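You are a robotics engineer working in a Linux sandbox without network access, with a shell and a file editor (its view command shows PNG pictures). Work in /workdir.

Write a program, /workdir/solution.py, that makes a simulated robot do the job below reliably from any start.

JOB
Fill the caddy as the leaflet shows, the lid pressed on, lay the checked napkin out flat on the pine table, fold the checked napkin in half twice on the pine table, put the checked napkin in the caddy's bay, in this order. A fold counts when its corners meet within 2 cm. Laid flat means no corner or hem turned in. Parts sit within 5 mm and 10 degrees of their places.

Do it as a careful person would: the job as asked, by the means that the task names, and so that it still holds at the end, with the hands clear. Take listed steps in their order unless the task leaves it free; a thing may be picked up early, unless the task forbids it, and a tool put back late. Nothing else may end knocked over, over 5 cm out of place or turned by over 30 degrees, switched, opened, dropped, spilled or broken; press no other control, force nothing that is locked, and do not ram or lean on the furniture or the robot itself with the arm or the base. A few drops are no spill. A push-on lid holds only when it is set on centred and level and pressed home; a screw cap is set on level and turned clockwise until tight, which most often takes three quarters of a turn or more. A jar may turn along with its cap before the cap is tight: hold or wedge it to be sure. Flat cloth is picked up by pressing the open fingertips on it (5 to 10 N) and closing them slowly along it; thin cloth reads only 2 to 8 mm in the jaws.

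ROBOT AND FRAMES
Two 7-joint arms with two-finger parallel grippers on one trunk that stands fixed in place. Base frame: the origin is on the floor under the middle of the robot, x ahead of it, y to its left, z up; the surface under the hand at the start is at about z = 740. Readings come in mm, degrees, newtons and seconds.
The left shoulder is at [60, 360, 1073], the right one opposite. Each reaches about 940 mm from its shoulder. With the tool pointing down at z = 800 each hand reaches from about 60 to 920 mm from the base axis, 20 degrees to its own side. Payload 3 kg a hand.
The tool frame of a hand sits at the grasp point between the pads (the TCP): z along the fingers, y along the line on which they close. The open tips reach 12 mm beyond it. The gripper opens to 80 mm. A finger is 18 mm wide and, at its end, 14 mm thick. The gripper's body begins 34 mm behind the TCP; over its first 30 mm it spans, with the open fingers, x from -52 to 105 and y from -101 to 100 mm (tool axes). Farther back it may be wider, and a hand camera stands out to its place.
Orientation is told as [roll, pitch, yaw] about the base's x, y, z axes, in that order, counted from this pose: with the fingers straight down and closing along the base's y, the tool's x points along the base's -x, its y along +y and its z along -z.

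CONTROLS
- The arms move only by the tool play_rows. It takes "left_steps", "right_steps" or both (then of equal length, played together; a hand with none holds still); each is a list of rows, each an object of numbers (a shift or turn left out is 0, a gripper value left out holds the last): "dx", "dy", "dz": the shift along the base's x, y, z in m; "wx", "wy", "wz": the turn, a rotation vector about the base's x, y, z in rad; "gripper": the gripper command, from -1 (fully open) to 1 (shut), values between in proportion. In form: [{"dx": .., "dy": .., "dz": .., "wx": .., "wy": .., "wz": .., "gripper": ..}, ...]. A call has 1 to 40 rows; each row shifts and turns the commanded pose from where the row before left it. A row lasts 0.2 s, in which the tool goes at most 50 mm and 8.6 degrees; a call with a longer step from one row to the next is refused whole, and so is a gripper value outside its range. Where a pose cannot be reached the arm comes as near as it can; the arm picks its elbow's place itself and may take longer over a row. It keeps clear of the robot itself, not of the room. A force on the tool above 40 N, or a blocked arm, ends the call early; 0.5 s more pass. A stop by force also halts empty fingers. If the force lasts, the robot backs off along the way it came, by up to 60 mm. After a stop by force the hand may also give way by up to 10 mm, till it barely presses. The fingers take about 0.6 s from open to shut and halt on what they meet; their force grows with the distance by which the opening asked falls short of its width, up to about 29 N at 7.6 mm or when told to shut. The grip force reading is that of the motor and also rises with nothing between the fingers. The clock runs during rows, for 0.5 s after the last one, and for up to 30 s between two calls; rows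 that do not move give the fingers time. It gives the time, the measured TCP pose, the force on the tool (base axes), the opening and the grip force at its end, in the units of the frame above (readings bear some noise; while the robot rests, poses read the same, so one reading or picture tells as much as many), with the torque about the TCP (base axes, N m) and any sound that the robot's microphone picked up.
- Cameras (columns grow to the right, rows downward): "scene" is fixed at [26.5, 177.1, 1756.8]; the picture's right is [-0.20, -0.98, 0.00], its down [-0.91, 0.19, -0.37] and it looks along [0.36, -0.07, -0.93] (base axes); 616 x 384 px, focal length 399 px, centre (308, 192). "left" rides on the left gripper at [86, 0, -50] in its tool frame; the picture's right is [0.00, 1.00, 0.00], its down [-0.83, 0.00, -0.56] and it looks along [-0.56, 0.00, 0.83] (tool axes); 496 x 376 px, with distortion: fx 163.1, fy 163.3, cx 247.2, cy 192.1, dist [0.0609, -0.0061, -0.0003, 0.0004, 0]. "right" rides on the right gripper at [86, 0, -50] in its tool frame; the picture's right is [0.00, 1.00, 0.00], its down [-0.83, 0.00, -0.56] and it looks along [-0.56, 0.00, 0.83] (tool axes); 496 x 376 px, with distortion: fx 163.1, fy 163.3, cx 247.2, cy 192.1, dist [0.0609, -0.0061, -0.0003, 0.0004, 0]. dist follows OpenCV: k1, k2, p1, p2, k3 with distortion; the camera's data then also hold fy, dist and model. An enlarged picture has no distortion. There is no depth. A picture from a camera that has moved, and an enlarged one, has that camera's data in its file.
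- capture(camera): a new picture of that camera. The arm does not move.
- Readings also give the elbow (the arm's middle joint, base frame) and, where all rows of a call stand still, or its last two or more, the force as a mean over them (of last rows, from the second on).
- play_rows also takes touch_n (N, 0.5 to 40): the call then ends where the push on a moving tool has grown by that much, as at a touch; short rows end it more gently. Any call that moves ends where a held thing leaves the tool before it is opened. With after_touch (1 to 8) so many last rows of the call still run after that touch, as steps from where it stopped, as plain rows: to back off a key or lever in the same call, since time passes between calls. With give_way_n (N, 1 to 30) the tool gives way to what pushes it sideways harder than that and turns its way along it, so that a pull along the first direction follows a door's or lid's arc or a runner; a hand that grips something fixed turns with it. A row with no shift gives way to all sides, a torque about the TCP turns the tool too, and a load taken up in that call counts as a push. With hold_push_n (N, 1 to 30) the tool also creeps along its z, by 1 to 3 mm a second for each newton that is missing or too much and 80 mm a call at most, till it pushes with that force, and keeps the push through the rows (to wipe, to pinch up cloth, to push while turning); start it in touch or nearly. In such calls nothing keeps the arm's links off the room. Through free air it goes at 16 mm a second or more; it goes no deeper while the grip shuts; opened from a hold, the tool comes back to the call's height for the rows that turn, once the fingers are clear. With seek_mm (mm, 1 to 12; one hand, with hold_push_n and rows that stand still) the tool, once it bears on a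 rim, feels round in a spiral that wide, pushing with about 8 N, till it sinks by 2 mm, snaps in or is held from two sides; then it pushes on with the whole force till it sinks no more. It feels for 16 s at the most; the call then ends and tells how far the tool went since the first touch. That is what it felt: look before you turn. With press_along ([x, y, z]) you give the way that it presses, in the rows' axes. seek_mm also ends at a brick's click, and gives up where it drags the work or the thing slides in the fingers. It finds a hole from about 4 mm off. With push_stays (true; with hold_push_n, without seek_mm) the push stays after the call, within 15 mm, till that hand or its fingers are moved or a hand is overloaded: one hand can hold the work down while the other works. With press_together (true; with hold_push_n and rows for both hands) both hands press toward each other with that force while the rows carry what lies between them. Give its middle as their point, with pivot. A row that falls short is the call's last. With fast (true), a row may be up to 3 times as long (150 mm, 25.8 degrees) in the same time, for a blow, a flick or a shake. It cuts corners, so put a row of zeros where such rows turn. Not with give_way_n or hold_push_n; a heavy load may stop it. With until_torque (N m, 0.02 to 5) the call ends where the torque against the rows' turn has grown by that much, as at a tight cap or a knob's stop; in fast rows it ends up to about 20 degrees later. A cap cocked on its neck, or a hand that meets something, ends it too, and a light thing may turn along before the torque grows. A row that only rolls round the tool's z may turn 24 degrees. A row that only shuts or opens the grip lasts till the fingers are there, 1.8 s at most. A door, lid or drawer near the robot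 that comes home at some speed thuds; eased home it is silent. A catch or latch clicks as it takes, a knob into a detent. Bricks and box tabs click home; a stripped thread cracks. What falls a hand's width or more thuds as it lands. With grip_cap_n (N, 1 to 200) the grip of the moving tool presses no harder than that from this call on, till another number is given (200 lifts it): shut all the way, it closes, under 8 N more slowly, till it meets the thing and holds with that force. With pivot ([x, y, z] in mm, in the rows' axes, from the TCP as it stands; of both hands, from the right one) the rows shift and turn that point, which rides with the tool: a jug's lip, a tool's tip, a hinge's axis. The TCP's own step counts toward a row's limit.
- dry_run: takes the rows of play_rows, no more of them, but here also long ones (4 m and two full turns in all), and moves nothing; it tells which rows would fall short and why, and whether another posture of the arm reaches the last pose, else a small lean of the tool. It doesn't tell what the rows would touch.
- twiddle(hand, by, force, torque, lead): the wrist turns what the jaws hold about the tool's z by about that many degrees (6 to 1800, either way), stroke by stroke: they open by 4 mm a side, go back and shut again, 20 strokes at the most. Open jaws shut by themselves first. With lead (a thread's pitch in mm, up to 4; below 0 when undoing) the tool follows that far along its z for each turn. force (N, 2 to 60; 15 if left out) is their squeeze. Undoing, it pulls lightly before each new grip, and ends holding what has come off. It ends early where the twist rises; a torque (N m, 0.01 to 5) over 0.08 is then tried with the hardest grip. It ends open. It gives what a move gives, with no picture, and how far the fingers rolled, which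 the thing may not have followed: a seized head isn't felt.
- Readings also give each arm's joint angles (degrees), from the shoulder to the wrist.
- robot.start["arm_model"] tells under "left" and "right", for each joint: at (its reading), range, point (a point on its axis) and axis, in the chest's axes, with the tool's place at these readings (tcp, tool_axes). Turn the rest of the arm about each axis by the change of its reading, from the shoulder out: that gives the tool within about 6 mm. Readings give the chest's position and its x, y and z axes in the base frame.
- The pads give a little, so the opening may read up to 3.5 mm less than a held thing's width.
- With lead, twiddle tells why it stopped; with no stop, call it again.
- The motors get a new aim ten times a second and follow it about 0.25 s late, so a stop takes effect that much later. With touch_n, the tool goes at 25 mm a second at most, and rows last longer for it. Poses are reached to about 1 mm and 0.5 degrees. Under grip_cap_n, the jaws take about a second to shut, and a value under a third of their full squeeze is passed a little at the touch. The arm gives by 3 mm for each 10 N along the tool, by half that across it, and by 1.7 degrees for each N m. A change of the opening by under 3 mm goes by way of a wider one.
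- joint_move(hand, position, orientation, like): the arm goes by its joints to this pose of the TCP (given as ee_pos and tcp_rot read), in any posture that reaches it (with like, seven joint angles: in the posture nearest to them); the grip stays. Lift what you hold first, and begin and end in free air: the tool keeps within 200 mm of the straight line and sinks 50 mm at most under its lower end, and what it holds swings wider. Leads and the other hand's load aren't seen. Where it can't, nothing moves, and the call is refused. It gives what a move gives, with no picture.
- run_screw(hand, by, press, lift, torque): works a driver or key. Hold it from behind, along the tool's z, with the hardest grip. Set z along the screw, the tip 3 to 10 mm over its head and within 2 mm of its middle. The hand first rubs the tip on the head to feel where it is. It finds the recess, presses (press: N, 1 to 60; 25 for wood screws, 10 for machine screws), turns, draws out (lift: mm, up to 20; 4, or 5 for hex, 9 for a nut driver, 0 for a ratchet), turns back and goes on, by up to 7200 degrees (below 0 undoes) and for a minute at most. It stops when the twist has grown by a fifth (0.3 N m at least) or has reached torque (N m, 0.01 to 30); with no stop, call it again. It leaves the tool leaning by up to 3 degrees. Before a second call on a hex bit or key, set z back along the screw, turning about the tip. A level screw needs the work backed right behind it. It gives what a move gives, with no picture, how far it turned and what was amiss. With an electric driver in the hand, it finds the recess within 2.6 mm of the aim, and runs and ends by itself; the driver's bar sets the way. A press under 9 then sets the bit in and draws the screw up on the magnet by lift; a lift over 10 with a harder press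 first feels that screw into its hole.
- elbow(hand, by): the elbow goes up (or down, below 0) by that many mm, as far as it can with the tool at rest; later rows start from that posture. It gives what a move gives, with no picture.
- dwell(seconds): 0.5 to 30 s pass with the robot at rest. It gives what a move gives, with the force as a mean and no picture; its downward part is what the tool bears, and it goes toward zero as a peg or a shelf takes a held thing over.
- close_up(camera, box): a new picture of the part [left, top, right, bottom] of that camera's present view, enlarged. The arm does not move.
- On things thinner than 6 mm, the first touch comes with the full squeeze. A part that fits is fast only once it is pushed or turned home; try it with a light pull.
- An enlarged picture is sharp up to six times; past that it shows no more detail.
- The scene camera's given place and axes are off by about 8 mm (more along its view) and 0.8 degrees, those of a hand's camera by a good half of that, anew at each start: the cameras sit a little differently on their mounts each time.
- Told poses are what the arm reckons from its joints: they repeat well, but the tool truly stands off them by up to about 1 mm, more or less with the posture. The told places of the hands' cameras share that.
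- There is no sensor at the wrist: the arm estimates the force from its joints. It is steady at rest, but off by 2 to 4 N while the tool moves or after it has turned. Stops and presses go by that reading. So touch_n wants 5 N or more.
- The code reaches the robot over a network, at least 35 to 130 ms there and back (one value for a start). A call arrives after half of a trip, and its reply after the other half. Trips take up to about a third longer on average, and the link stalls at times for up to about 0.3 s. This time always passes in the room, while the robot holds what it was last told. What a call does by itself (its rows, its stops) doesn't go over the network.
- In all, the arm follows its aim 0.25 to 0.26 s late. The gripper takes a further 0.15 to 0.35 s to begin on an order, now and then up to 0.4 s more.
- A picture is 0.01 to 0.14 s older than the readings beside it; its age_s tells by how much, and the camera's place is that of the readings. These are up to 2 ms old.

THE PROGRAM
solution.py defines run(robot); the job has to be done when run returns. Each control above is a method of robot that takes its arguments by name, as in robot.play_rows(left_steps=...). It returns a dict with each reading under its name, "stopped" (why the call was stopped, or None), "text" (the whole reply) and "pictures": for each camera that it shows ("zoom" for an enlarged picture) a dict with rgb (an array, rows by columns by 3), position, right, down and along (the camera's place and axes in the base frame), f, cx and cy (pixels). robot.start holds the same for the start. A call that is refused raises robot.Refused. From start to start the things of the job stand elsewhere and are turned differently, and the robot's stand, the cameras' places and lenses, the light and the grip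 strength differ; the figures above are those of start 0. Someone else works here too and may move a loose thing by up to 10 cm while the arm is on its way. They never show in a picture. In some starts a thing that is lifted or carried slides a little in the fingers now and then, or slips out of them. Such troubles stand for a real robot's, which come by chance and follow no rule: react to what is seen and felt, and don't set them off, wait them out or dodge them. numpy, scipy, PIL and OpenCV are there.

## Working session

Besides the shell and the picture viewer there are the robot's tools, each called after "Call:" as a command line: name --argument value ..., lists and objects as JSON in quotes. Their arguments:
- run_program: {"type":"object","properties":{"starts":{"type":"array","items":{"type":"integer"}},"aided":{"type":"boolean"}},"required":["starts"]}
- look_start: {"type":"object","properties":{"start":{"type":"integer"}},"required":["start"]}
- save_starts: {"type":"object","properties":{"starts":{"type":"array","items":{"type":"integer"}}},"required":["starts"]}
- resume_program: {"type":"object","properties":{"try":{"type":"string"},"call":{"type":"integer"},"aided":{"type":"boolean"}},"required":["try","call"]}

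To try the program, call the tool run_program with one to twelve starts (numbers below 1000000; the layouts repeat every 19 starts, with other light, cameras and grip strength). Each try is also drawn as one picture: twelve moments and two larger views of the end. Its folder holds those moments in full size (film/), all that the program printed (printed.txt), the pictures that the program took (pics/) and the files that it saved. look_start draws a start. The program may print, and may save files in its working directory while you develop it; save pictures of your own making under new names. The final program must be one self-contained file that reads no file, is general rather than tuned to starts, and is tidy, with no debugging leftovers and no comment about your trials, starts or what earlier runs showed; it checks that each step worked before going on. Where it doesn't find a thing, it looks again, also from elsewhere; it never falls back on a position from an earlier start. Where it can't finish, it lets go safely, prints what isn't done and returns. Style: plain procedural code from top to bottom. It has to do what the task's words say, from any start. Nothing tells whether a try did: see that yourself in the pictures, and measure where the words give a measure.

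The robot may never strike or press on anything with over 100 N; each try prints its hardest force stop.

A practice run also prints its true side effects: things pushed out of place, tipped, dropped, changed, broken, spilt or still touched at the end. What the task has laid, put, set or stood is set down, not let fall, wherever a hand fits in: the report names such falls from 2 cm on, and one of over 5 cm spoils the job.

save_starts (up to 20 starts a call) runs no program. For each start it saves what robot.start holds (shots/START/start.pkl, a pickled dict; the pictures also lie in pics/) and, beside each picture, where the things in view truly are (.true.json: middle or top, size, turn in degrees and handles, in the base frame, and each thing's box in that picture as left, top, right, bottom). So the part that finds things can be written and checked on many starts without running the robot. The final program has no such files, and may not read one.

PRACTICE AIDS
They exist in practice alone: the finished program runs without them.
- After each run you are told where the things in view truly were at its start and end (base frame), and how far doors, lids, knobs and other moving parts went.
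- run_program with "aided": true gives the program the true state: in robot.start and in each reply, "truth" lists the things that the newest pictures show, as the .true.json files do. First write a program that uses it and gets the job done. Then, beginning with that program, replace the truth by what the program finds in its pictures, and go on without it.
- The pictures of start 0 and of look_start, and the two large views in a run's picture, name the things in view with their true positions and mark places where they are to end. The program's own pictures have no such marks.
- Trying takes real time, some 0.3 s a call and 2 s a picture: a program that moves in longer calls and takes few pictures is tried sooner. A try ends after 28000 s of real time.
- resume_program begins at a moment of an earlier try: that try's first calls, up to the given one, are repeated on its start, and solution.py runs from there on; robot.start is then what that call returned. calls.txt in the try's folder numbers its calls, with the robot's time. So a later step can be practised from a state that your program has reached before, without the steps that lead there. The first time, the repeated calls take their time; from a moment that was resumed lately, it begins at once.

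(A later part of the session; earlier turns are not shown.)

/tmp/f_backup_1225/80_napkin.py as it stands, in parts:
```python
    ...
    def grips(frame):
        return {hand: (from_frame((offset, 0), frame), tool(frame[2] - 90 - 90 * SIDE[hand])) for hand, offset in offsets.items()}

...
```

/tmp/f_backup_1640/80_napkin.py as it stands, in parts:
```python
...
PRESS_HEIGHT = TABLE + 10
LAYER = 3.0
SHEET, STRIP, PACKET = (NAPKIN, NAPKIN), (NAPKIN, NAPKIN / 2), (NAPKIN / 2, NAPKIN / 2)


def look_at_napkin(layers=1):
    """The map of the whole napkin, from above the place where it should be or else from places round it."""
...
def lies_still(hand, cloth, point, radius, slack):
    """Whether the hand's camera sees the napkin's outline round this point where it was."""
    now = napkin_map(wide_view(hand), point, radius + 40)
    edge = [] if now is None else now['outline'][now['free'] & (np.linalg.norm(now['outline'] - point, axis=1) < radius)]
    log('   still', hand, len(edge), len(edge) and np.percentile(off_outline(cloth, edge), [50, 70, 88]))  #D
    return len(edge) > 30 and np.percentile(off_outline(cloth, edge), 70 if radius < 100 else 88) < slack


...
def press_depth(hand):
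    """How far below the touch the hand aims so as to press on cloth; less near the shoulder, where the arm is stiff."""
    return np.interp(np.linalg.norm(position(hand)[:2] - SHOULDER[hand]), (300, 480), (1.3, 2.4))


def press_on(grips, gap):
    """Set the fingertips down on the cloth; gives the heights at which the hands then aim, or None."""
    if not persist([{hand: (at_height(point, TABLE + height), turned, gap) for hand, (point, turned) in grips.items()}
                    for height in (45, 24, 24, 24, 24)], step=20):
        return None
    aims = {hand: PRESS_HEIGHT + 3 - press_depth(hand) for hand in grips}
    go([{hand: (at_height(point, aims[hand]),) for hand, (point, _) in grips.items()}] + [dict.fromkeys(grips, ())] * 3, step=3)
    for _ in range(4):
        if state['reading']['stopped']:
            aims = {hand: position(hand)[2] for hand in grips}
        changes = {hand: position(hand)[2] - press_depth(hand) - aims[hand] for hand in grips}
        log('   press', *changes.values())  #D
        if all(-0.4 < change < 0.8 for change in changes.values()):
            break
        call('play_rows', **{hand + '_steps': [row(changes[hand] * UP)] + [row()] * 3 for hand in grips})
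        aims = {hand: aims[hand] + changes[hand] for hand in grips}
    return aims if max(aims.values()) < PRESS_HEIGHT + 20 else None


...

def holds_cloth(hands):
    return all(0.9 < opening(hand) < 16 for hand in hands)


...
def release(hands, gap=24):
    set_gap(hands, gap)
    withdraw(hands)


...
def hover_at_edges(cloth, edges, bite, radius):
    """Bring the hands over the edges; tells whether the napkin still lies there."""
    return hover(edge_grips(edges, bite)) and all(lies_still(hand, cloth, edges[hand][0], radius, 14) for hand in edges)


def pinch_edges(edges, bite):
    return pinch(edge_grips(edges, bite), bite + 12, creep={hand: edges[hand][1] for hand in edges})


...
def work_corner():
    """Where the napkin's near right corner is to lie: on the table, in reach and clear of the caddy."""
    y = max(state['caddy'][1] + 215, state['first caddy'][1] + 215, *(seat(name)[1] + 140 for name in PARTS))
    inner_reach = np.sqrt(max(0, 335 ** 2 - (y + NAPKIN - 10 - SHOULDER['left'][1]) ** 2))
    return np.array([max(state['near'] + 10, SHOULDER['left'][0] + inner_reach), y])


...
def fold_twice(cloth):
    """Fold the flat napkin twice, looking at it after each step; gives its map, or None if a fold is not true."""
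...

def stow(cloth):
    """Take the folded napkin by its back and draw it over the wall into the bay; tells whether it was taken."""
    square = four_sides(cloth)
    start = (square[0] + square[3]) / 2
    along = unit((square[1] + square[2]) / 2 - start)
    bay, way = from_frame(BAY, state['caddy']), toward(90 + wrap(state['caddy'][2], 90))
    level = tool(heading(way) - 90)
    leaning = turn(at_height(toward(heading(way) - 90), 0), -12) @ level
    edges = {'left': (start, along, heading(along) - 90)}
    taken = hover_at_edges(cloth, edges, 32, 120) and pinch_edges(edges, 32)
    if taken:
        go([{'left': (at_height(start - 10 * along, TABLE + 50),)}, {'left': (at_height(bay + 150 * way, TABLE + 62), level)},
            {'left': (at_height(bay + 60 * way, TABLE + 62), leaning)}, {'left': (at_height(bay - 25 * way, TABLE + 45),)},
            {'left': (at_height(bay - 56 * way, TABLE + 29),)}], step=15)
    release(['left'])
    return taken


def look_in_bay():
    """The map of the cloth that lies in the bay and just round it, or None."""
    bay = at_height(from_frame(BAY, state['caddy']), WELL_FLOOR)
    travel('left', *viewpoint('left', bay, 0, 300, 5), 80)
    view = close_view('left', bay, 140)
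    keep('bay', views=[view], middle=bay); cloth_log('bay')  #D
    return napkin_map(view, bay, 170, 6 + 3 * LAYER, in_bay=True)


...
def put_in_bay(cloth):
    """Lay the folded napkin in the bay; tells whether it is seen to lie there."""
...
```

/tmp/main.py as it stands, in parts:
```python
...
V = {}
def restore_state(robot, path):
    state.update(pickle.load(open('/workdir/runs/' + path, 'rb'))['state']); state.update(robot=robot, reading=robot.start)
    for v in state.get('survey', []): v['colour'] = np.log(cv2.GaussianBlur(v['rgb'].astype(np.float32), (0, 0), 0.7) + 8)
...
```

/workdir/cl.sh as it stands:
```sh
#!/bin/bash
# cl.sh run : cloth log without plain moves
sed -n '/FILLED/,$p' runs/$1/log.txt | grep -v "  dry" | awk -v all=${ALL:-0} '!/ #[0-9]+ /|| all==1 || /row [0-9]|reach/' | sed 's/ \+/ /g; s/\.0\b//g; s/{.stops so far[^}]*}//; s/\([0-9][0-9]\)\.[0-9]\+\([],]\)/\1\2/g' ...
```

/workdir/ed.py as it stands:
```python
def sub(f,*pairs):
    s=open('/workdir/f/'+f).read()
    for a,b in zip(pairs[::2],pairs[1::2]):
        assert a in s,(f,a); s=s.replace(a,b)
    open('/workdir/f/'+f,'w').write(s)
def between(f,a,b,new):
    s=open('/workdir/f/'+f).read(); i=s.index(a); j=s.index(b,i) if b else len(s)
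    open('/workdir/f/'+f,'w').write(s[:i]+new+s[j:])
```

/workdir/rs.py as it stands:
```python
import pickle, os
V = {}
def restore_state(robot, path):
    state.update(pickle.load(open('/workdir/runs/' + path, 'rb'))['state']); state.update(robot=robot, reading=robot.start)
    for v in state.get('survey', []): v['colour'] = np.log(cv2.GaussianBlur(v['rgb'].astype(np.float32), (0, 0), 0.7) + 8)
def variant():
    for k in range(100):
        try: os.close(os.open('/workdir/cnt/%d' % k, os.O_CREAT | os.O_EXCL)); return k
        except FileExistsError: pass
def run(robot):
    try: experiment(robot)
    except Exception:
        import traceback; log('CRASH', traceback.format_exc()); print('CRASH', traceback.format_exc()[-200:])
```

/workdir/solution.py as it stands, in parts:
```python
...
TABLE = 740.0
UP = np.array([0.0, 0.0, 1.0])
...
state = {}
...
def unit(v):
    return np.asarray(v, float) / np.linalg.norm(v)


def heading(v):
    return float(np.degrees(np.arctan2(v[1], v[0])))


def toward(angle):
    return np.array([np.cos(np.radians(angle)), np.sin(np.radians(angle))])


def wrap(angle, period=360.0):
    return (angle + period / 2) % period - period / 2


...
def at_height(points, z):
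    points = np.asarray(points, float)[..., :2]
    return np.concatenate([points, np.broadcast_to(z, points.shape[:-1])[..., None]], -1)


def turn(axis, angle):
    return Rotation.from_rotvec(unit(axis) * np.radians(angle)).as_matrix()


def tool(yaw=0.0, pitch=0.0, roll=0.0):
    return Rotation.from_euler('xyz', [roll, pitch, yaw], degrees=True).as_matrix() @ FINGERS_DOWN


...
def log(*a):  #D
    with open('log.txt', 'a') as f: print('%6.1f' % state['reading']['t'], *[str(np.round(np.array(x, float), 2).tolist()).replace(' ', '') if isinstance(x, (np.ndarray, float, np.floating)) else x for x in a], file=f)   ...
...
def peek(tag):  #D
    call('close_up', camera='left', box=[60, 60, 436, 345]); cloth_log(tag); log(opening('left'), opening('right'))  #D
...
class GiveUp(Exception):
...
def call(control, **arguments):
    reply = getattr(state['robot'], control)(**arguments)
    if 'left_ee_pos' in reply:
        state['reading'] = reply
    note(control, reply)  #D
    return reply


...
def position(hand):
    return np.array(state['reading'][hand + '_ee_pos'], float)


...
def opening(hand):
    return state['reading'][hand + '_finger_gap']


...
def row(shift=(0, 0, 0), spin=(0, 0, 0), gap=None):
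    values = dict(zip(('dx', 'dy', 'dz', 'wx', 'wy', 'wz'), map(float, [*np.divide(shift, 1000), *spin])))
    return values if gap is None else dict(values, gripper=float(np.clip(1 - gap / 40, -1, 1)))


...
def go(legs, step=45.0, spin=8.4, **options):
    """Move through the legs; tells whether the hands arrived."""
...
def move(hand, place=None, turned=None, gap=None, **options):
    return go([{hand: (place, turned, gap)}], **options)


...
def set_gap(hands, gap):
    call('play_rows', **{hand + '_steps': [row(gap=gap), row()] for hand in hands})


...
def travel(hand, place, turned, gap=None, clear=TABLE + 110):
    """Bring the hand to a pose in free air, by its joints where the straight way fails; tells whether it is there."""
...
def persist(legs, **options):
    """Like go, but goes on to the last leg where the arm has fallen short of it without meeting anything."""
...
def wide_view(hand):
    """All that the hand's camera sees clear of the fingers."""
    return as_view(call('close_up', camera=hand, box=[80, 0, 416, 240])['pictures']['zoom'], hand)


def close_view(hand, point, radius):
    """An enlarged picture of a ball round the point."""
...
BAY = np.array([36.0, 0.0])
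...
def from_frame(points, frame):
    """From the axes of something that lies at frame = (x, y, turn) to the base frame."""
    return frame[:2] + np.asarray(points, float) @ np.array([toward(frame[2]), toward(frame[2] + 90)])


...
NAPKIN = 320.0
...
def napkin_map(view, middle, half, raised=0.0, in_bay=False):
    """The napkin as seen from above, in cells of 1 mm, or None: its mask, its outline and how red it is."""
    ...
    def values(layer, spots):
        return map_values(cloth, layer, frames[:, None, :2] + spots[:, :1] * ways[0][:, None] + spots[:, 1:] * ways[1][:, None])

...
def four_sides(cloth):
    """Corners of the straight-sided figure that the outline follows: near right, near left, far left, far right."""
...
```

View /workdir/v/a.png

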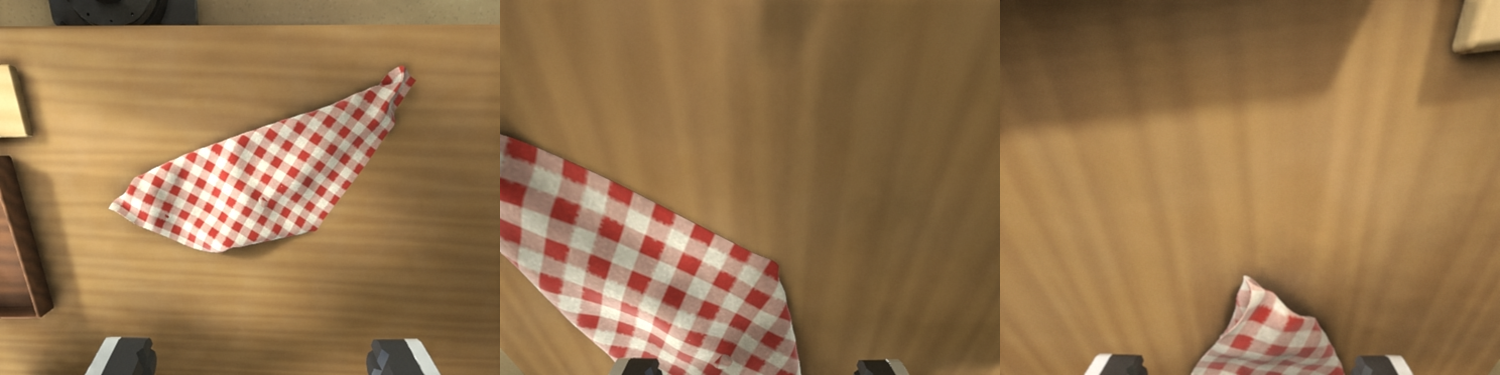

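```bash
cd /workdir && cat ed.py && cat > e1.py <<'EOF'
from ed import *
F = '80_napkin.py'
sub(F, "    now = napkin_map(wide_view(hand), point, radius + 40)\n",
 "    view = wide_view(hand) if radius > 100 else close_view(hand, at_height(point, TABLE), radius + 25)\n    now = napkin_map(view, point, radius + 40)\n")
between(F, "def press_on(grips, gap):", "def holds_cloth(hands):", '''def settle(aims):
    """Shift the heights at which the hands aim till each presses lightly on the cloth; gives the new heights."""
    for _ in range(4):
        if state['reading']['stopped']:
            aims = {hand: position(hand)[2] for hand in aims}
        changes = {hand: position(hand)[2] - press_depth(hand) - aims[hand] for hand in aims}
        log('   press', *changes.values())  #D
        if all(-0.4 < change < 0.8 for change in changes.values()):
            break
        call('play_rows', **{hand + '_steps': [row(changes[hand] * UP)] + [row()] * 3 for hand in aims})
        aims = {hand: aims[hand] + changes[hand] for hand in aims}
    return aims


def press_on(grips, gap):
    """Set the fingertips down on the cloth; gives the heights at which the hands then aim, or None."""
    if not persist([{hand: (at_height(point, TABLE + height), turned, gap) for hand, (point, turned) in grips.items()}
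                    for height in (45, 24, 24, 24, 24)], step=20):
        return None
    aims = {hand: PRESS_HEIGHT + 3 - press_depth(hand) for hand in grips}
    go([{hand: (at_height(point, aims[hand]),) for hand, (point, _) in grips.items()}] + [dict.fromkeys(grips, ())] * 3, step=3)
    aims = settle(aims)
    return aims if max(aims.values()) < PRESS_HEIGHT + 20 else None


def pinch(grips, gap, creep=None):
    """Press the open fingertips on the cloth, shut them slowly and lift a little; tells whether all hold cloth.

    A hand that is given a direction to creep in goes that way as it shuts, so that its leading finger draws nothing back."""
    aims = press_on(grips, gap)
    if aims is None:
        return False
    steps = {hand: at_height(2.6 * creep[hand] if creep else (0, 0), 0) for hand in grips}
    for _ in range(8):
        gap = max(opening(hand) for hand in grips)
        widths = [*np.linspace(gap, 0, int(gap / 4 + 0.5) + 1)[1:], 0, 0]
        if not call('play_rows', **{hand + '_steps': [row(steps[hand], gap=width) for width in widths] for hand in grips})['stopped']:
            break
        aims = settle(aims)
    set_gap(grips, 0)
    go([{hand: (at_height(position(hand), max(PRESS_HEIGHT + 20, aims[hand] + 15)),) for hand in grips}], step=10)
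    log('pinch', *[opening(hand) for hand in grips])  #D
    return holds_cloth(grips)


''')
between(F, "def stow(cloth):", "def look_in_bay():", '''def stow(cloth):
    """Take the folded napkin by its back and draw it over the wall into the bay; tells whether it was taken.

    It is held close to the corner where both folds meet, for there its layers cannot shift. The hand turns against
    the swing that this one-sided pull gives it."""
    square = four_sides(cloth)
    start = square[0] + 22 * unit(square[3] - square[0])
    along, facing = unit(square[1] + square[2] - square[0] - square[3]), 90 + wrap(state['caddy'][2], 90)
    way = toward(facing)
    aim = from_frame(BAY, state['caddy']) + (NAPKIN / 4 - 22) * toward(facing + 90)
    level = tool(facing - 90 - SWING)
    leaning = turn(level[:, 0], 12) @ level
    edges = {'left': (start, along, heading(along) - 90)}
    taken = hover_at_edges(cloth, edges, 26, 120) and pinch_edges(edges, 26)
    if taken:
        peek('taken')  #D
        go([{'left': (at_height(start - 10 * along, TABLE + 50),)}, {'left': (at_height(aim + 150 * way, TABLE + 62), level)},
            {'left': (at_height(aim + 60 * way, TABLE + 62), leaning)}, {'left': (at_height(aim - 25 * way, TABLE + 45),)},
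            {'left': (at_height(aim - 58 * way, TABLE + 29),)}], step=15)
    release(['left'])
    return taken


''')
sub(F, "LAYER = 3.0\n", "LAYER = 3.0\nSWING = 15.0\n")
EOF
python3 e1.py && cat > x12.py <<'EOF'
def offs(tag):
    call('close_up', camera='left', box=[60, 60, 436, 345])
    n = state['truth']['checked napkin']; c = np.array(n['own_corners']); V.setdefault('b', int(np.argmin(c[:, 2])))
    log('OFFS', tag, (c - c[V['b']]).round().astype(int).tolist(), c[V['b']].round().tolist(), 'max', np.linalg.norm(c[:, None] - c, axis=-1).max())
def experiment(robot):
    restore_state(robot, '020_start58/k11_look.pkl')
    log('FILLED', V); state['napkin'] = work_corner() + 160
    travel('right', np.array([321, 58, 860.]), tool(30), 70); move('right', np.array([321, 58, 790.])); set_gap(['right'], 0)
    go([{'right': (np.array([321, 58, 880.]),)}, {'right': (np.array([740, -200, 880.]),)}, {'right': (np.array([740, -200, 791.]),)}]); set_gap(['right'], 70); move('right', np.array([740, -200, 880.]))
    cloth = look_at_napkin(); log('FLAT')
    cloth = fold_twice(cloth); offs('folded')
    log(cloth and put_in_bay(cloth)); offs('end')
EOF
cat rs.py x12.py > /tmp/main.py; ./mk.sh /tmp/main.py; python3 -c "
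import solution as s, numpy as np
l=s.tool(0); print(s.turn(s.at_height(s.toward(0),0),-12)@l, s.turn(l[:,0],12)@l)"
```

```text
def sub(f,*pairs):
    s=open('/workdir/f/'+f).read()
    for a,b in zip(pairs[::2],pairs[1::2]):
        assert a in s,(f,a); s=s.replace(a,b)
    open('/workdir/f/'+f,'w').write(s)
def between(f,a,b,new):
    s=open('/workdir/f/'+f).read(); i=s.index(a); j=s.index(b,i) if b else len(s)
    open('/workdir/f/'+f,'w').write(s[:i]+new+s[j:])
1695 solution.py
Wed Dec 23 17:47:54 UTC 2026
[[-1.          0.          0.        ]
 [ 0.          0.9781476  -0.20791169]
 [ 0.         -0.20791169 -0.9781476 ]] [[-1.          0.          0.        ]
 [ 0.          0.9781476  -0.20791169]
 [ 0.         -0.20791169 -0.9781476 ]]
```

Call:
resume_program --try "020_start58" --call 56 --aided true

```text
start 58: the program ran to its end; ended at 215 s after 77 calls; force stops 1, the hardest at 48 N; side effects: none; picture: runs/061_start58/film.png
truly, at the start (base frame, mm): supper caddy middle [545.0, -141.0, 755.0], turned -90.0 degrees; chili shaker middle [321.0, 58.0, 772.0], turned 103.0 degrees; salt shaker middle [382.0, -105.0, 784.0], turned 91.0 degrees; pepper shaker middle [314.0, -112.0, 772.0], turned -141.0 degrees; butter pot middle [313.0, -287.0, 766.0], turned 72.0 degrees; butter pot lid middle [403.0, -339.0, 753.0], turned -16.0 degrees; checked napkin middle [534.0, 210.0, 755.0], its own corners [[571.0, 241.0, 741.0], [617.0, 161.0, 756.0], [542.0, 89.0, 741.0], [450.0, 322.0, 741.0]], 33% lying open; pine table top [695.0, 150.0, 740.0], turned 90.0 degrees; caddy's bay top [545.0, -105.0, 746.0], turned 90.0 degrees; shaker board middle [369.0, -111.0, 746.0], turned -92.0 degrees
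truly, at the end (base frame, mm): supper caddy middle [545.0, -141.0, 755.0], turned -90.0 degrees; chili shaker middle [741.0, -200.0, 772.0], turned 103.0 degrees; salt shaker middle [382.0, -105.0, 784.0], turned 91.0 degrees; pepper shaker middle [314.0, -112.0, 772.0], turned -141.0 degrees; butter pot middle [313.0, -287.0, 766.0], turned 72.0 degrees; butter pot lid middle [403.0, -339.0, 753.0], turned -16.0 degrees; checked napkin middle [503.0, 153.0, 745.0], its own corners [[542.0, 63.0, 741.0], [565.0, 75.0, 756.0], [559.0, 52.0, 741.0], [541.0, 60.0, 742.0]], 26% lying open; pine table top [695.0, 150.0, 740.0], turned 90.0 degrees; caddy's bay top [545.0, -105.0, 746.0], turned 90.0 degrees; shaker board middle [369.0, -111.0, 746.0], turned -92.0 degrees; caddy leaflet middle [917.0, 128.0, 873.0], turned -91.0 degrees
```

```bash
cd /workdir; W=210 ALL=1 ./cl.sh 061_start58 | sed -n 12,140p
```

```text
 105.6 QUAD [[371,65],[352,393],[671,410],[675,91]] [328,319,320,305] [4,1,3,2] 4.34 0.99 weave 0.63
 109.4 #63 L[478,391,819][2.1,-0.3,-85] F[0.4,-1.3,0.7] g79.6 j33,12,-32 
 110.8 #64 L[357,382,806][2.1,-0.2,-85] F[0.8,-0.5,2.7] g79.6 j34,2,-31 
 114.8 #65 R[375,76,819][-2.1,0,93] F[1.4,0.5,1.6] g79.6 j21,27,30 
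 114.8 still left 87 [2,4,7.68]
 114.8 still right 98 [2,2.83,3.22]
 114.8 hems left [351,389] [-0.91,3.9]
 114.8 hems right [369,67] [-1.85,2.52]
 118.2 #70 L[356,377,763][2.1,0.3,-86] F[0.3,-0.2,1.7] g33.8 j4,17,9 R[372,78,763][-1.9,-0.2,93] F[0.8,-0.2,0.6] g34.4 j26,35,24 
 120.4 #71 L[355,377,753][1.9,0.3,-86] F[3.6,-0.6,21] g32.6 j1,21,11 R[373,79,753][-1.8,-0.2,93] F[-0.2,-0.6,5.3] g34.4 j26,37,24 
 120.4 press 0.1 0.3
 121.6 #72 L[354,378,753][1.6,0.2,-86] F[-1.5,-2.2,5.7] g29.2 j0,21,13 R[376,80,753][-1.4,-0.1,94] F[0.6,0.3,1.7] g22.6 j26,37,24 row 3 (left hand): force passed its limit at 48 N (the readings are from after t
 121.6 press -1.3 -2.4
 123 #73 
 123 press 0 -0.3
 125.5 #74 L[378,380,753][1.5,0,-85] F[-5.2,-1.6,10] g1.6 j8,20,2 R[398,83,753][-1.7,-0.3,93] F[-2.2,1.6,5.5] g2 j25,38,24 
 126.5 #75 
 127.5 #76 L[378,380,767][1.3,0.1,-85] F[0.5,0.1,0.9] g1.6 j16,16,-5 R[399,81,767][-1.6,-0.3,94] F[-0.5,0.4,-1.2] g2 j23,37,25 
 127.5 pinch 1.6 2
 129.5 #77 L[308,374,768][-19,0.2,-86] F[-0.6,-1.2,2.1] g1.6 j40,12,-36 R[324,75,767][20,0.1,94] F[1.6,-0.1,0.6] g2 j11,41,41 
 129.5 TRUE drawn [[609,394,750],[617,77,741],[321,65,756],[306,383,764]] 0.95 768
 129.5 1.6 2
 133.7 #79 L[548,391,817][-20,0.1,-86] F[-2.6,-1.8,2.5] g1.6 j34,31,-38 R[564,92,818][20,0.1,94] F[0.3,0.5,1.7] g2 j13,57,35 
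 133.7 hems left [612,397] [-4.41,9.01]
 133.7 hems right [616,79] [-3.06,-7.43]
 133.7 TRUE aimed [[610,394,750],[617,77,741],[561,82,807],[546,400,813]] 0.49 819
 135.8 #82 L[594,386,777][-20,-0.4,-86] F[-2.5,-1,0.8] g1.6 j28,41,-33 R[597,86,777][20,0.1,93] F[0.9,1.7,-0.1] g2 j16,65,33 
 135.8 TRUE landed [[612,395,750],[617,77,741],[594,77,766],[593,395,774]] 0.48 778
 135.8 1.6 2
 137.4 #84 L[594,386,778][-20,-0.4,-86] F[-2.7,0.1,3] g23.6 j28,41,-33 R[597,86,777][20,0.1,93] F[1,1.3,0.8] g24 j16,65,33 
 139.9 #85 L[642,389,762][8.1,-0.1,-86] F[-1.5,0.8,2.7] g23.6 j25,39,-24 R[644,89,762][-7.9,-0.3,93] F[0.1,0,0.8] g24 j19,58,23 
 142.3 #86 L[641,390,849][8.1,-0.1,-86] F[1.1,0.1,0.4] g23.6 j34,29,-35 R[644,90,851][-7.9,-0.3,93] F[-0.2,-0.6,-1.3] g24 j16,49,27 
 146.6 #87 R[399,-540,1049][0.3,0,-9.8] F[0.6,2.4,-2] g80 j-31,-27,3 
 149.4 #88 L[569,232,1039][0.2,15,0.1] F[-3.5,-4,1.7] g79.6 j80,19,-73 
 149.4 TRUE look [[615,395,743],[616,77,741],[623,78,755],[617,400,745]] 0.5 755
 149.4 FOLDED 1
 149.4 QUAD [[467,72],[454,396],[612,403],[631,80]] [325,158,323,164] [2,3,1,3] 4.23 0.51 weave 0.88
 151.8 #91 L[540,238,819][-0.2,0.5,2.9] F[-3.8,-4.5,2.3] g79.6 j69,31,-51 
 151.8 elbow left [70,32,-51,134,47,34,-16] [193, 185, 1315]
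 153.2 #92 {'left hand out of reach, approached as far as the arm can': 'row 1', 'stops so far': '1, the hardest at 48 N'}
 153.2 still left 469 [2,2.24,3.61]
 155.6 #94 L[541,236,763][-0.2,-0.1,2.8] F[-4.8,-3.5,1.5] g79.6 j39,30,-20 
 157.8 #95 L[541,237,753][-0.1,-0.2,2.9] F[-3.6,-3.1,7.6] g79.8 j38,31,-19 
 157.8 press 0.7
 166.4 #96 L[480,170,753][0,0,-90] F[1.6,3.5,7.9] g79.6 j28,26,-2 
 167.5 #97 L[479,154,753][0,0,-90] F[0.2,3.1,8] g79.6 j30,26,-2 
 169.1 #98 L[478,154,846][0,0,-90] F[0,-0.9,0.8] g79.6 j31,11,-4 
 171.9 #99 L[515,155,1040][-0.1,15,0.5] F[-3.3,-2.7,2] g79.6 j32,1,-10 
 171.9 TRUE look [[635,77,743],[315,90,741],[316,83,755],[640,74,744]] 0.49 755
 171.9 QUAD [[315,75],[318,242],[642,237],[642,79]] [168,324,158,327] [4,2,2,1] 5.27 0.52 weave 0.85
 175.6 #102 L[434,170,820][2.4,-0.1,-90] F[0.8,-0.2,3.5] g79.6 j36,10,-8 
 176.8 #103 L[327,224,804][2.6,-0.1,-90] F[-1.1,-0.9,1.1] g79.6 j40,2,-15 
 181.4 #104 R[326,86,820][-2.2,-0.1,89] F[-0.4,0.2,-1.2] g80 j22,25,33 
 181.4 still left 110 [4.56,6,6.68]
 181.4 still right 99 [2,9,9.06]
 181.4 hems left [318,233] [0.36,8.56]
 181.4 hems right [314,88] [-0.29,13]
 184.8 #109 L[328,215,763][1.8,0,-90] F[-0.6,1,1.7] g45.6 j33,14,-5 R[325,101,763][-2.1,0.1,89] F[0.9,0.3,1.6] g45.8 j29,35,26 
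 187 #110 L[328,215,753][1.8,0,-90] F[-1.5,-0.8,7.2] g45.6 j32,17,-5 R[325,101,753][-2,0,89] F[0.7,-0.3,5.7] g45.8 j30,36,25 
 187 press 0.1 0.1
 190.2 #111 L[362,215,753][1.8,-0.1,-90] F[-2.3,-1.3,6.7] g3 j28,18,-3 R[359,102,753][-2,-0.2,89] F[-2,0.6,8.2] g8.4 j28,38,25 
 191.3 #112 
 192.3 #113 L[362,215,768][1.7,-0.1,-90] F[-1,-1.3,-0.5] g2.8 j27,15,-3 R[359,101,767][-1.8,-0.1,89] F[-0.5,1.8,-0.5] g8.4 j26,36,27 
 192.3 pinch 2.8 8.4
 194.3 #114 L[285,215,767][-19,0.3,-89] F[-2.5,-1.2,2.4] g2.8 j1,11,25 R[282,101,768][19,0.3,90] F[0.8,1.5,1.9] g3.4 j13,42,43 
 194.3 TRUE drawn [[551,66,741],[275,97,751],[284,77,770],[550,63,741]] 0.44 770
 194.3 2.8 3.4
 199.2 #116 L[505,215,818][-20,-0.3,-90] F[-3,-1.8,1.4] g2.8 j-33,33,48 R[502,100,817][20,-0.1,90] F[-0.7,2.6,-0.3] g3.4 j9,52,40 
 199.2 hems left [577,226] [1.44,10]
 199.2 hems right [550,66] [28,-11]
 199.2 TRUE aimed [[543,64,741],[494,97,801],[503,76,819],[541,61,741]] 0.24 820
 201.1 #119 L[547,193,777][-20,0.1,-90] F[-4.9,-4.9,2] g2.8 j-24,43,42 R[521,81,778][19,-0.1,89] F[1.9,3.2,-1.2] g3.6 j9,55,37 
 201.1 TRUE landed [[542,63,741],[514,77,761],[519,57,781],[541,60,742]] 0.22 781
 201.1 2.8 3.6
 203.5 #121 L[546,192,776][-20,0.1,-90] F[0.5,-2.2,1.3] g23.6 j-24,43,42 R[522,82,778][19,0,89] F[-0.5,1.2,0] g24.4 j9,55,37 
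 205.5 #122 L[606,196,766][8,0.1,-90] F[-1.3,-0.3,2.4] g23.6 j-14,38,27 R[578,78,764][-7.8,-0.1,89] F[-0.8,0.9,-0.4] g24.4 j18,50,23 
 207.1 #123 L[606,196,849][8,0.1,-90] F[-0.6,-2,-1.7] g23.6 j-22,28,37 R[577,78,849][-7.7,-0.1,89] F[0.3,1.3,-2.5] g24.4 j15,40,28 
 211.4 #124 R[399,-540,1050][-0.1,0.2,-9.9] F[2.1,3.8,-0.8] g79.6 j-31,-27,3 
 214.2 #125 L[519,146,1038][0.2,15,-0.1] F[-5.5,-2.4,1.5] g79.8 j-17,3,40 
 214.2 TRUE look [[542,63,741],[565,75,756],[559,52,741],[541,60,742]] 0.26 764
 214.2 FOLDED 2
 214.2 QUAD [[408,95],[445,252],[609,207],[564,59]] [162,170,154,160] [3,2,2,4] 4.8 0.25 weave 0.21
 214.2 OFFS folded [[0, 0, 0], [23, 12, 15], [17, -11, 0], [-1, -3, 1]] [542, 63, 741] max 31.58
 214.2 None
 214.2 OFFS end [[0, 0, 0], [23, 12, 15], [17, -11, 0], [-1, -3, 1]] [542, 63, 741] max 31.58
```

```bash
cd /workdir && cat fs.py; python3 fs.py 048
```

```text
import sys,glob,re,numpy as np
# fold statistics: corner offsets at each look after FLAT
for d in sorted(glob.glob('runs/'+sys.argv[1]+'*')):
    L=open(d+'/log.txt').read().split('\n'); print('==',d[5:],*[l.split()[0]+':'+l.split()[1] for l in L if re.search(r'FILLED|FLAT|DONE|GIVEUP',l)])
    on=False
    for i,l in enumerate(L):
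        if 'FLAT' in l: on=True
        if 'corners' in l: on=False
        if not on: continue
        m=re.search(r'TRUE (\w+) (\[\[.*\]\])',l)
        if ' pinch ' in l: print('     ',l.strip(),end='')
        if m and m.group(1) in('look','bay','landed'):
            c=np.array(eval(m.group(2)),float); D=np.linalg.norm(c[:,None]-c,axis=-1)
            q=next((x for x in L[i:i+6] if 'QUAD' in x),'') if m.group(1)!='landed' else ''
            q=' '.join(q.split()[3:]).replace('.0,',',').replace('.0]',']')
            if D.max()<120: s='max %d '%D.max()+str((c-c.mean(0)).round().astype(int).tolist()).replace(' ','')
            else:
                s=' '.join('%d-%d:%s'%(a,b,str((c[a]-c[b]).astype(int).tolist()).replace(' ','')) for a in range(4) for b in range(a) if D[a,b]<100)
            print('\n  ',l.split()[0],m.group(1),s,'|',q,end='')
    print()
== 048_start76 216.8:FILLED 311.7:FLAT 794.8:GIVEUP
      340.0 pinch 1.6 1.9
   347.7 landed 2-1:[-24,5,34] 3-0:[-18,-10,44] | 
   363.8 look 2-1:[-30,2,12] 3-0:[-30,-12,27] | [329,162,319,148] [2,5,7,0] 7.18 0.49 weave 0.38
   368.7 bay 2-1:[-30,2,12] 3-0:[-30,-12,27] | 
   371.2 look 2-1:[-30,2,12] 3-0:[-30,-12,27] |       393.4 pinch 1.9
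   406.9 look 2-0:[-52,37,-1] | 
== 048_start78 186.5:FILLED 632.8:FLAT 818.2:DONE
      667.3 pinch 1.7 1.7
   675.1 landed 2-1:[15,-5,-36] 3-0:[10,-12,-22] | 
   688.7 look 2-1:[1,-3,-5] 3-0:[1,-8,1] | [328,160,327,159] [1,2,1,1] 2.82 0.51 weave 0.81
   707.8 look 2-1:[-3,-2,-5] 3-0:[-8,-2,1] | [163,327,158,330] [3,0,1,3] 3.34 0.51 weave 0.83      740.9 pinch 2.3 7.6
   750.0 landed max 44 [[17,0,-14],[-13,5,18],[-14,-2,8],[9,-2,-12]] | 
   762.2 look max 14 [[4,0,-3],[7,3,2],[-7,-1,4],[-4,-2,-2]] | [161,161,157,163] [2,3,2,1] 2.8 0.25 weave 0.77
   787.6 look max 14 [[-1,4,-3],[-3,7,1],[1,-7,4],[2,-4,-3]] | [160,153,166,162] [2,1,0,2] 4.32 0.25 weave 0.85      808.8 pinch 2.1
   818.2 bay max 40 [[-2,8,-2],[-6,10,2],[11,-26,6],[-3,8,-4]] | [160,167,170,151] [2,2,9,1] 8.76 0.26 weave 0.22
== 048_start81 197.6:FILLED 424.8:FLAT 623.2:DONE
      460.0 pinch 1.6 1.6
   468.2 landed 2-1:[20,-5,-19] 3-0:[18,-5,-35] | 
   480.8 look 2-1:[-1,-1,-3] 3-0:[-1,-4,-1] | [330,160,323,159] [4,2,1,1] 3.62 0.51 weave 0.88
   500.1 look 2-1:[-2,0,-3] 3-0:[-3,1,0] | [160,324,160,325] [1,1,1,1] 2.34 0.51 weave 0.89      544.9 pinch 3.1 2.3
   554.4 landed max 48 [[17,-4,-16],[-14,6,20],[-16,0,13],[13,-3,-17]] | 
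   567.1 look max 11 [[-2,0,-2],[6,3,0],[0,-4,3],[-4,1,-2]] | [160,163,160,163] [1,1,3,5] 5.11 0.25 weave 0.93
   591.0 look max 11 [[0,-2,-2],[-3,6,0],[3,0,4],[-1,-5,-2]] | [165,161,162,160] [1,7,4,0] 7.07 0.25 weave 0.92      613.6 pinch 5.9
   623.2 bay max 24 [[0,7,0],[-2,3,4],[6,-17,-3],[-2,6,-1]] | [159,172,164,154] [1,4,10,1] 10.36 0.25 weave 0.34
== 048_start83 213.8:FILLED 313.3:FLAT 794.4:FLAT 980.9:DONE
      345.9 pinch 0.0 2.0
   357.1 look  | [317,327,322,312] [1,2,4,0] 4.41 1.0 weave 0.78      396.7 pinch 2.4 2.4
   405.6 landed 2-1:[-23,5,39] 3-0:[-20,-6,20] | 
   419.0 look 2-1:[13,2,5] 3-0:[3,-4,11] | [325,164,323,158] [0,4,1,0] 3.91 0.51 weave 0.9
   441.7 look 2-1:[0,-13,5] 3-0:[-5,-2,11] | [161,321,164,328] [2,1,3,2] 3.14 0.51 weave 0.86      476.9 pinch 2.4 2.0
   485.4 landed 2-0:[-34,-14,31] 3-0:[-5,-4,9] 3-2:[29,10,-22] | 
   503.8 look 2-0:[60,15,11] 3-0:[-1,-4,6] 3-2:[-61,-19,-5] | [167,178,157,189] [9,1,4,2] 9.39 0.29 weave 0.01
   510.1 bay 2-0:[60,15,11] 3-0:[-1,-4,6] 3-2:[-61,-19,-5] | 
   512.3 look 2-0:[60,15,11] 3-0:[-1,-4,6] 3-2:[-61,-19,-5] |       538.0 pinch 2.0
   551.7 look 2-0:[-41,62,18] 3-0:[35,81,8] 3-2:[76,19,-10] |       826.9 pinch 1.6 10.0
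   835.0 landed 1-0:[-24,-13,25] 3-2:[26,4,-31] | 
   848.7 look 1-0:[-13,-14,9] 3-2:[8,6,1] | [327,159,320,159] [2,3,0,1] 3.59 0.51 weave 0.84
   868.8 look 1-0:[-15,13,9] 3-2:[6,-9,1] | [161,322,159,322] [1,0,1,0] 4.0 0.5 weave 0.86      911.5 pinch 2.4 2.8
   919.0 landed max 55 [[20,-8,-24],[2,2,-15],[-10,6,21],[-10,0,18]] | 
   931.9 look max 21 [[6,-5,-6],[-11,6,0],[8,2,0],[-2,-3,6]] | [161,160,158,162] [1,3,2,7] 6.9 0.25 weave 0.67
   955.2 look max 21 [[6,6,-5],[-6,-11,1],[-2,8,-1],[3,-3,6]] | [160,157,164,163] [2,1,5,2] 5.46 0.25 weave 0.86      971.2 pinch 7.2
   980.9 bay max 21 [[5,5,-4],[-7,-12,-1],[-1,8,2],[3,-1,4]] | [160,159,163,162] [2,3,5,1] 5.12 0.25 weave 0.81
== 048_start85 204.8:FILLED 482.2:FLAT 669.9:DONE
      518.8 pinch 1.8 1.8
   526.5 landed 2-1:[23,-12,-22] 3-0:[20,-1,-37] | 
   538.3 look 2-1:[7,-10,-11] 3-0:[0,-2,-4] | [329,160,324,161] [2,2,1,2] 2.28 0.51 weave 0.88
   557.6 look 2-1:[-10,-7,-10] 3-0:[-3,0,-4] | [161,323,159,328] [2,1,0,1] 2.55 0.51 weave 0.9      596.6 pinch 9.6 2.1
   604.1 landed max 50 [[15,-6,-17],[-13,12,20],[-14,-2,17],[13,-4,-20]] | 
   615.5 look max 16 [[4,-2,-3],[3,5,-2],[-8,-2,8],[2,0,-3]] | [163,160,159,166] [2,2,3,6] 5.84 0.26 weave 0.89
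   638.8 look max 16 [[2,4,-3],[-4,3,-2],[2,-8,8],[0,2,-3]] | [161,160,166,163] [1,1,6,2] 6.39 0.26 weave 0.9      660.3 pinch 2.1
   669.9 bay max 30 [[2,8,-2],[-7,4,-1],[4,-20,8],[0,8,-4]] | [159,164,170,155] [1,1,5,1] 5.25 0.26 weave 0.7
== 048_start86 497.7:FILLED 666.7:FLAT 847.7:DONE
      700.7 pinch 1.5 1.7
   708.7 landed 2-1:[20,0,-24] 3-0:[17,-3,-30] | 
   720.6 look 2-1:[2,0,-1] 3-0:[1,-2,-1] | [328,161,326,160] [3,3,1,4] 3.77 0.51 weave 0.88
   740.2 look 2-1:[1,-3,0] 3-0:[0,-1,-1] | [162,325,162,330] [5,1,2,3] 4.87 0.52 weave 0.84      774.8 pinch 2.7 2.3
   782.6 landed max 50 [[13,-4,-19],[-11,6,24],[-15,1,14],[12,-4,-19]] | 
   795.3 look max 14 [[3,0,-1],[3,4,2],[-9,-4,2],[3,0,-2]] | [162,160,161,160] [1,1,4,6] 5.94 0.25 weave 0.87
   819.8 look max 13 [[0,2,-2],[-4,4,2],[4,-8,2],[0,2,-2]] | [161,162,163,162] [1,2,7,1] 7.12 0.26 weave 0.85      838.0 pinch 2.5
   847.7 bay max 25 [[-1,4,0],[-6,4,4],[8,-16,-2],[-2,6,-1]] | [159,168,167,157] [2,0,11,1] 11.25 0.26 weave 0.85
== 048_start87 195.0:FILLED 472.7:FLAT 654.0:DONE
      509.2 pinch 1.6 1.7
   516.8 landed 2-1:[21,-2,-21] 3-0:[18,-8,-29] | 
   528.7 look 2-1:[11,0,-6] 3-0:[7,-9,1] | [326,161,324,155] [3,1,7,8] 7.81 0.5 weave 0.87
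   548.9 look 2-1:[-1,-11,-6] 3-0:[-8,-8,0] | [156,324,161,331] [9,2,1,10] 10.03 0.5 weave 0.78      586.5 pinch 2.6 2.2
   594.0 landed max 45 [[18,-1,-15],[-13,8,17],[-14,-1,14],[8,-7,-15]] | 
   605.9 look max 14 [[6,2,-2],[2,6,-1],[-6,-4,2],[-2,-4,0]] | [160,161,157,164] [3,1,6,9] 9.11 0.25 weave 0.79
   628.9 look max 14 [[-2,7,-1],[-6,3,-1],[4,-6,2],[4,-3,0]] | [162,159,164,158] [1,6,10,1] 9.51 0.25 weave 0.85      644.8 pinch 2.3
   654.0 bay max 17 [[0,6,1],[-8,2,0],[6,-10,0],[2,2,0]] | [161,162,165,156] [2,2,7,0] 6.53 0.25 weave 0.66
== 048_start88 194.1:FILLED 670.9:GIVEUP

== 048_start89 178.7:FILLED 549.7:FLAT 757.1:DONE
      594.6 pinch 2.1 1.8
   602.6 landed 1-0:[18,-2,-35] 3-2:[-19,10,30] | 
   618.1 look 1-0:[2,-1,0] 3-2:[-1,7,5] | [326,161,320,159] [2,3,3,1] 3.5 0.5 weave 0.9
   639.5 look 1-0:[-1,-2,0] 3-2:[7,4,3] | [158,322,159,321] [3,2,1,3] 3.11 0.5 weave 0.87      681.4 pinch 2.1 8.5
   689.3 landed max 47 [[18,0,-14],[17,-2,-14],[-14,-1,12],[-20,2,14]] | 
   702.4 look max 12 [[-2,3,-5],[-4,0,-5],[1,-3,6],[4,1,4]] | [163,160,161,162] [2,1,9,2] 8.53 0.25 weave 0.53
   727.2 look max 13 [[-3,-2,-5],[0,-4,-5],[4,1,6],[0,4,4]] | [163,163,163,163] [1,9,1,1] 9.38 0.26 weave 0.55      747.0 pinch 2.5
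   757.1 bay max 23 [[-4,4,-5],[-2,3,-5],[10,-12,4],[-4,4,7]] | [161,173,165,156] [1,3,11,0] 10.57 0.26 weave 0.71
== 048_start91 229.8:FILLED 455.9:GIVEUP

== 048_start92 212.5:GIVEUP

== 048_start94 211.2:FILLED 704.5:FLAT 1086.0:GIVEUP
      740.4 pinch 1.9 1.9
   748.2 landed 2-1:[-25,0,37] 3-0:[-22,-11,36] | 
   762.2 look 2-1:[-12,0,3] 3-0:[-12,-8,4] | [331,162,323,162] [2,1,1,1] 4.23 0.52 weave 0.86
   784.3 look 2-1:[0,12,3] 3-0:[-6,13,4] | [164,328,165,327] [2,1,0,3] 4.89 0.53 weave 0.82      831.8 pinch 2.6 8.9
   839.4 landed 2-0:[-39,5,37] 3-0:[-7,14,3] 3-2:[32,9,-34] | 
   851.5 look 2-0:[11,11,11] 3-0:[-6,14,1] 3-2:[-17,3,-10] | [163,165,159,165] [2,4,7,8] 8.08 0.26 weave 0.01
   856.5 bay 2-0:[11,11,11] 3-0:[-6,14,1] 3-2:[-17,3,-10] | 
   858.6 look 2-0:[11,11,11] 3-0:[-6,14,1] 3-2:[-17,3,-10] |       883.6 pinch 2.2
   902.4 look 2-1:[77,-12,-26] 3-0:[42,33,0] | 
```

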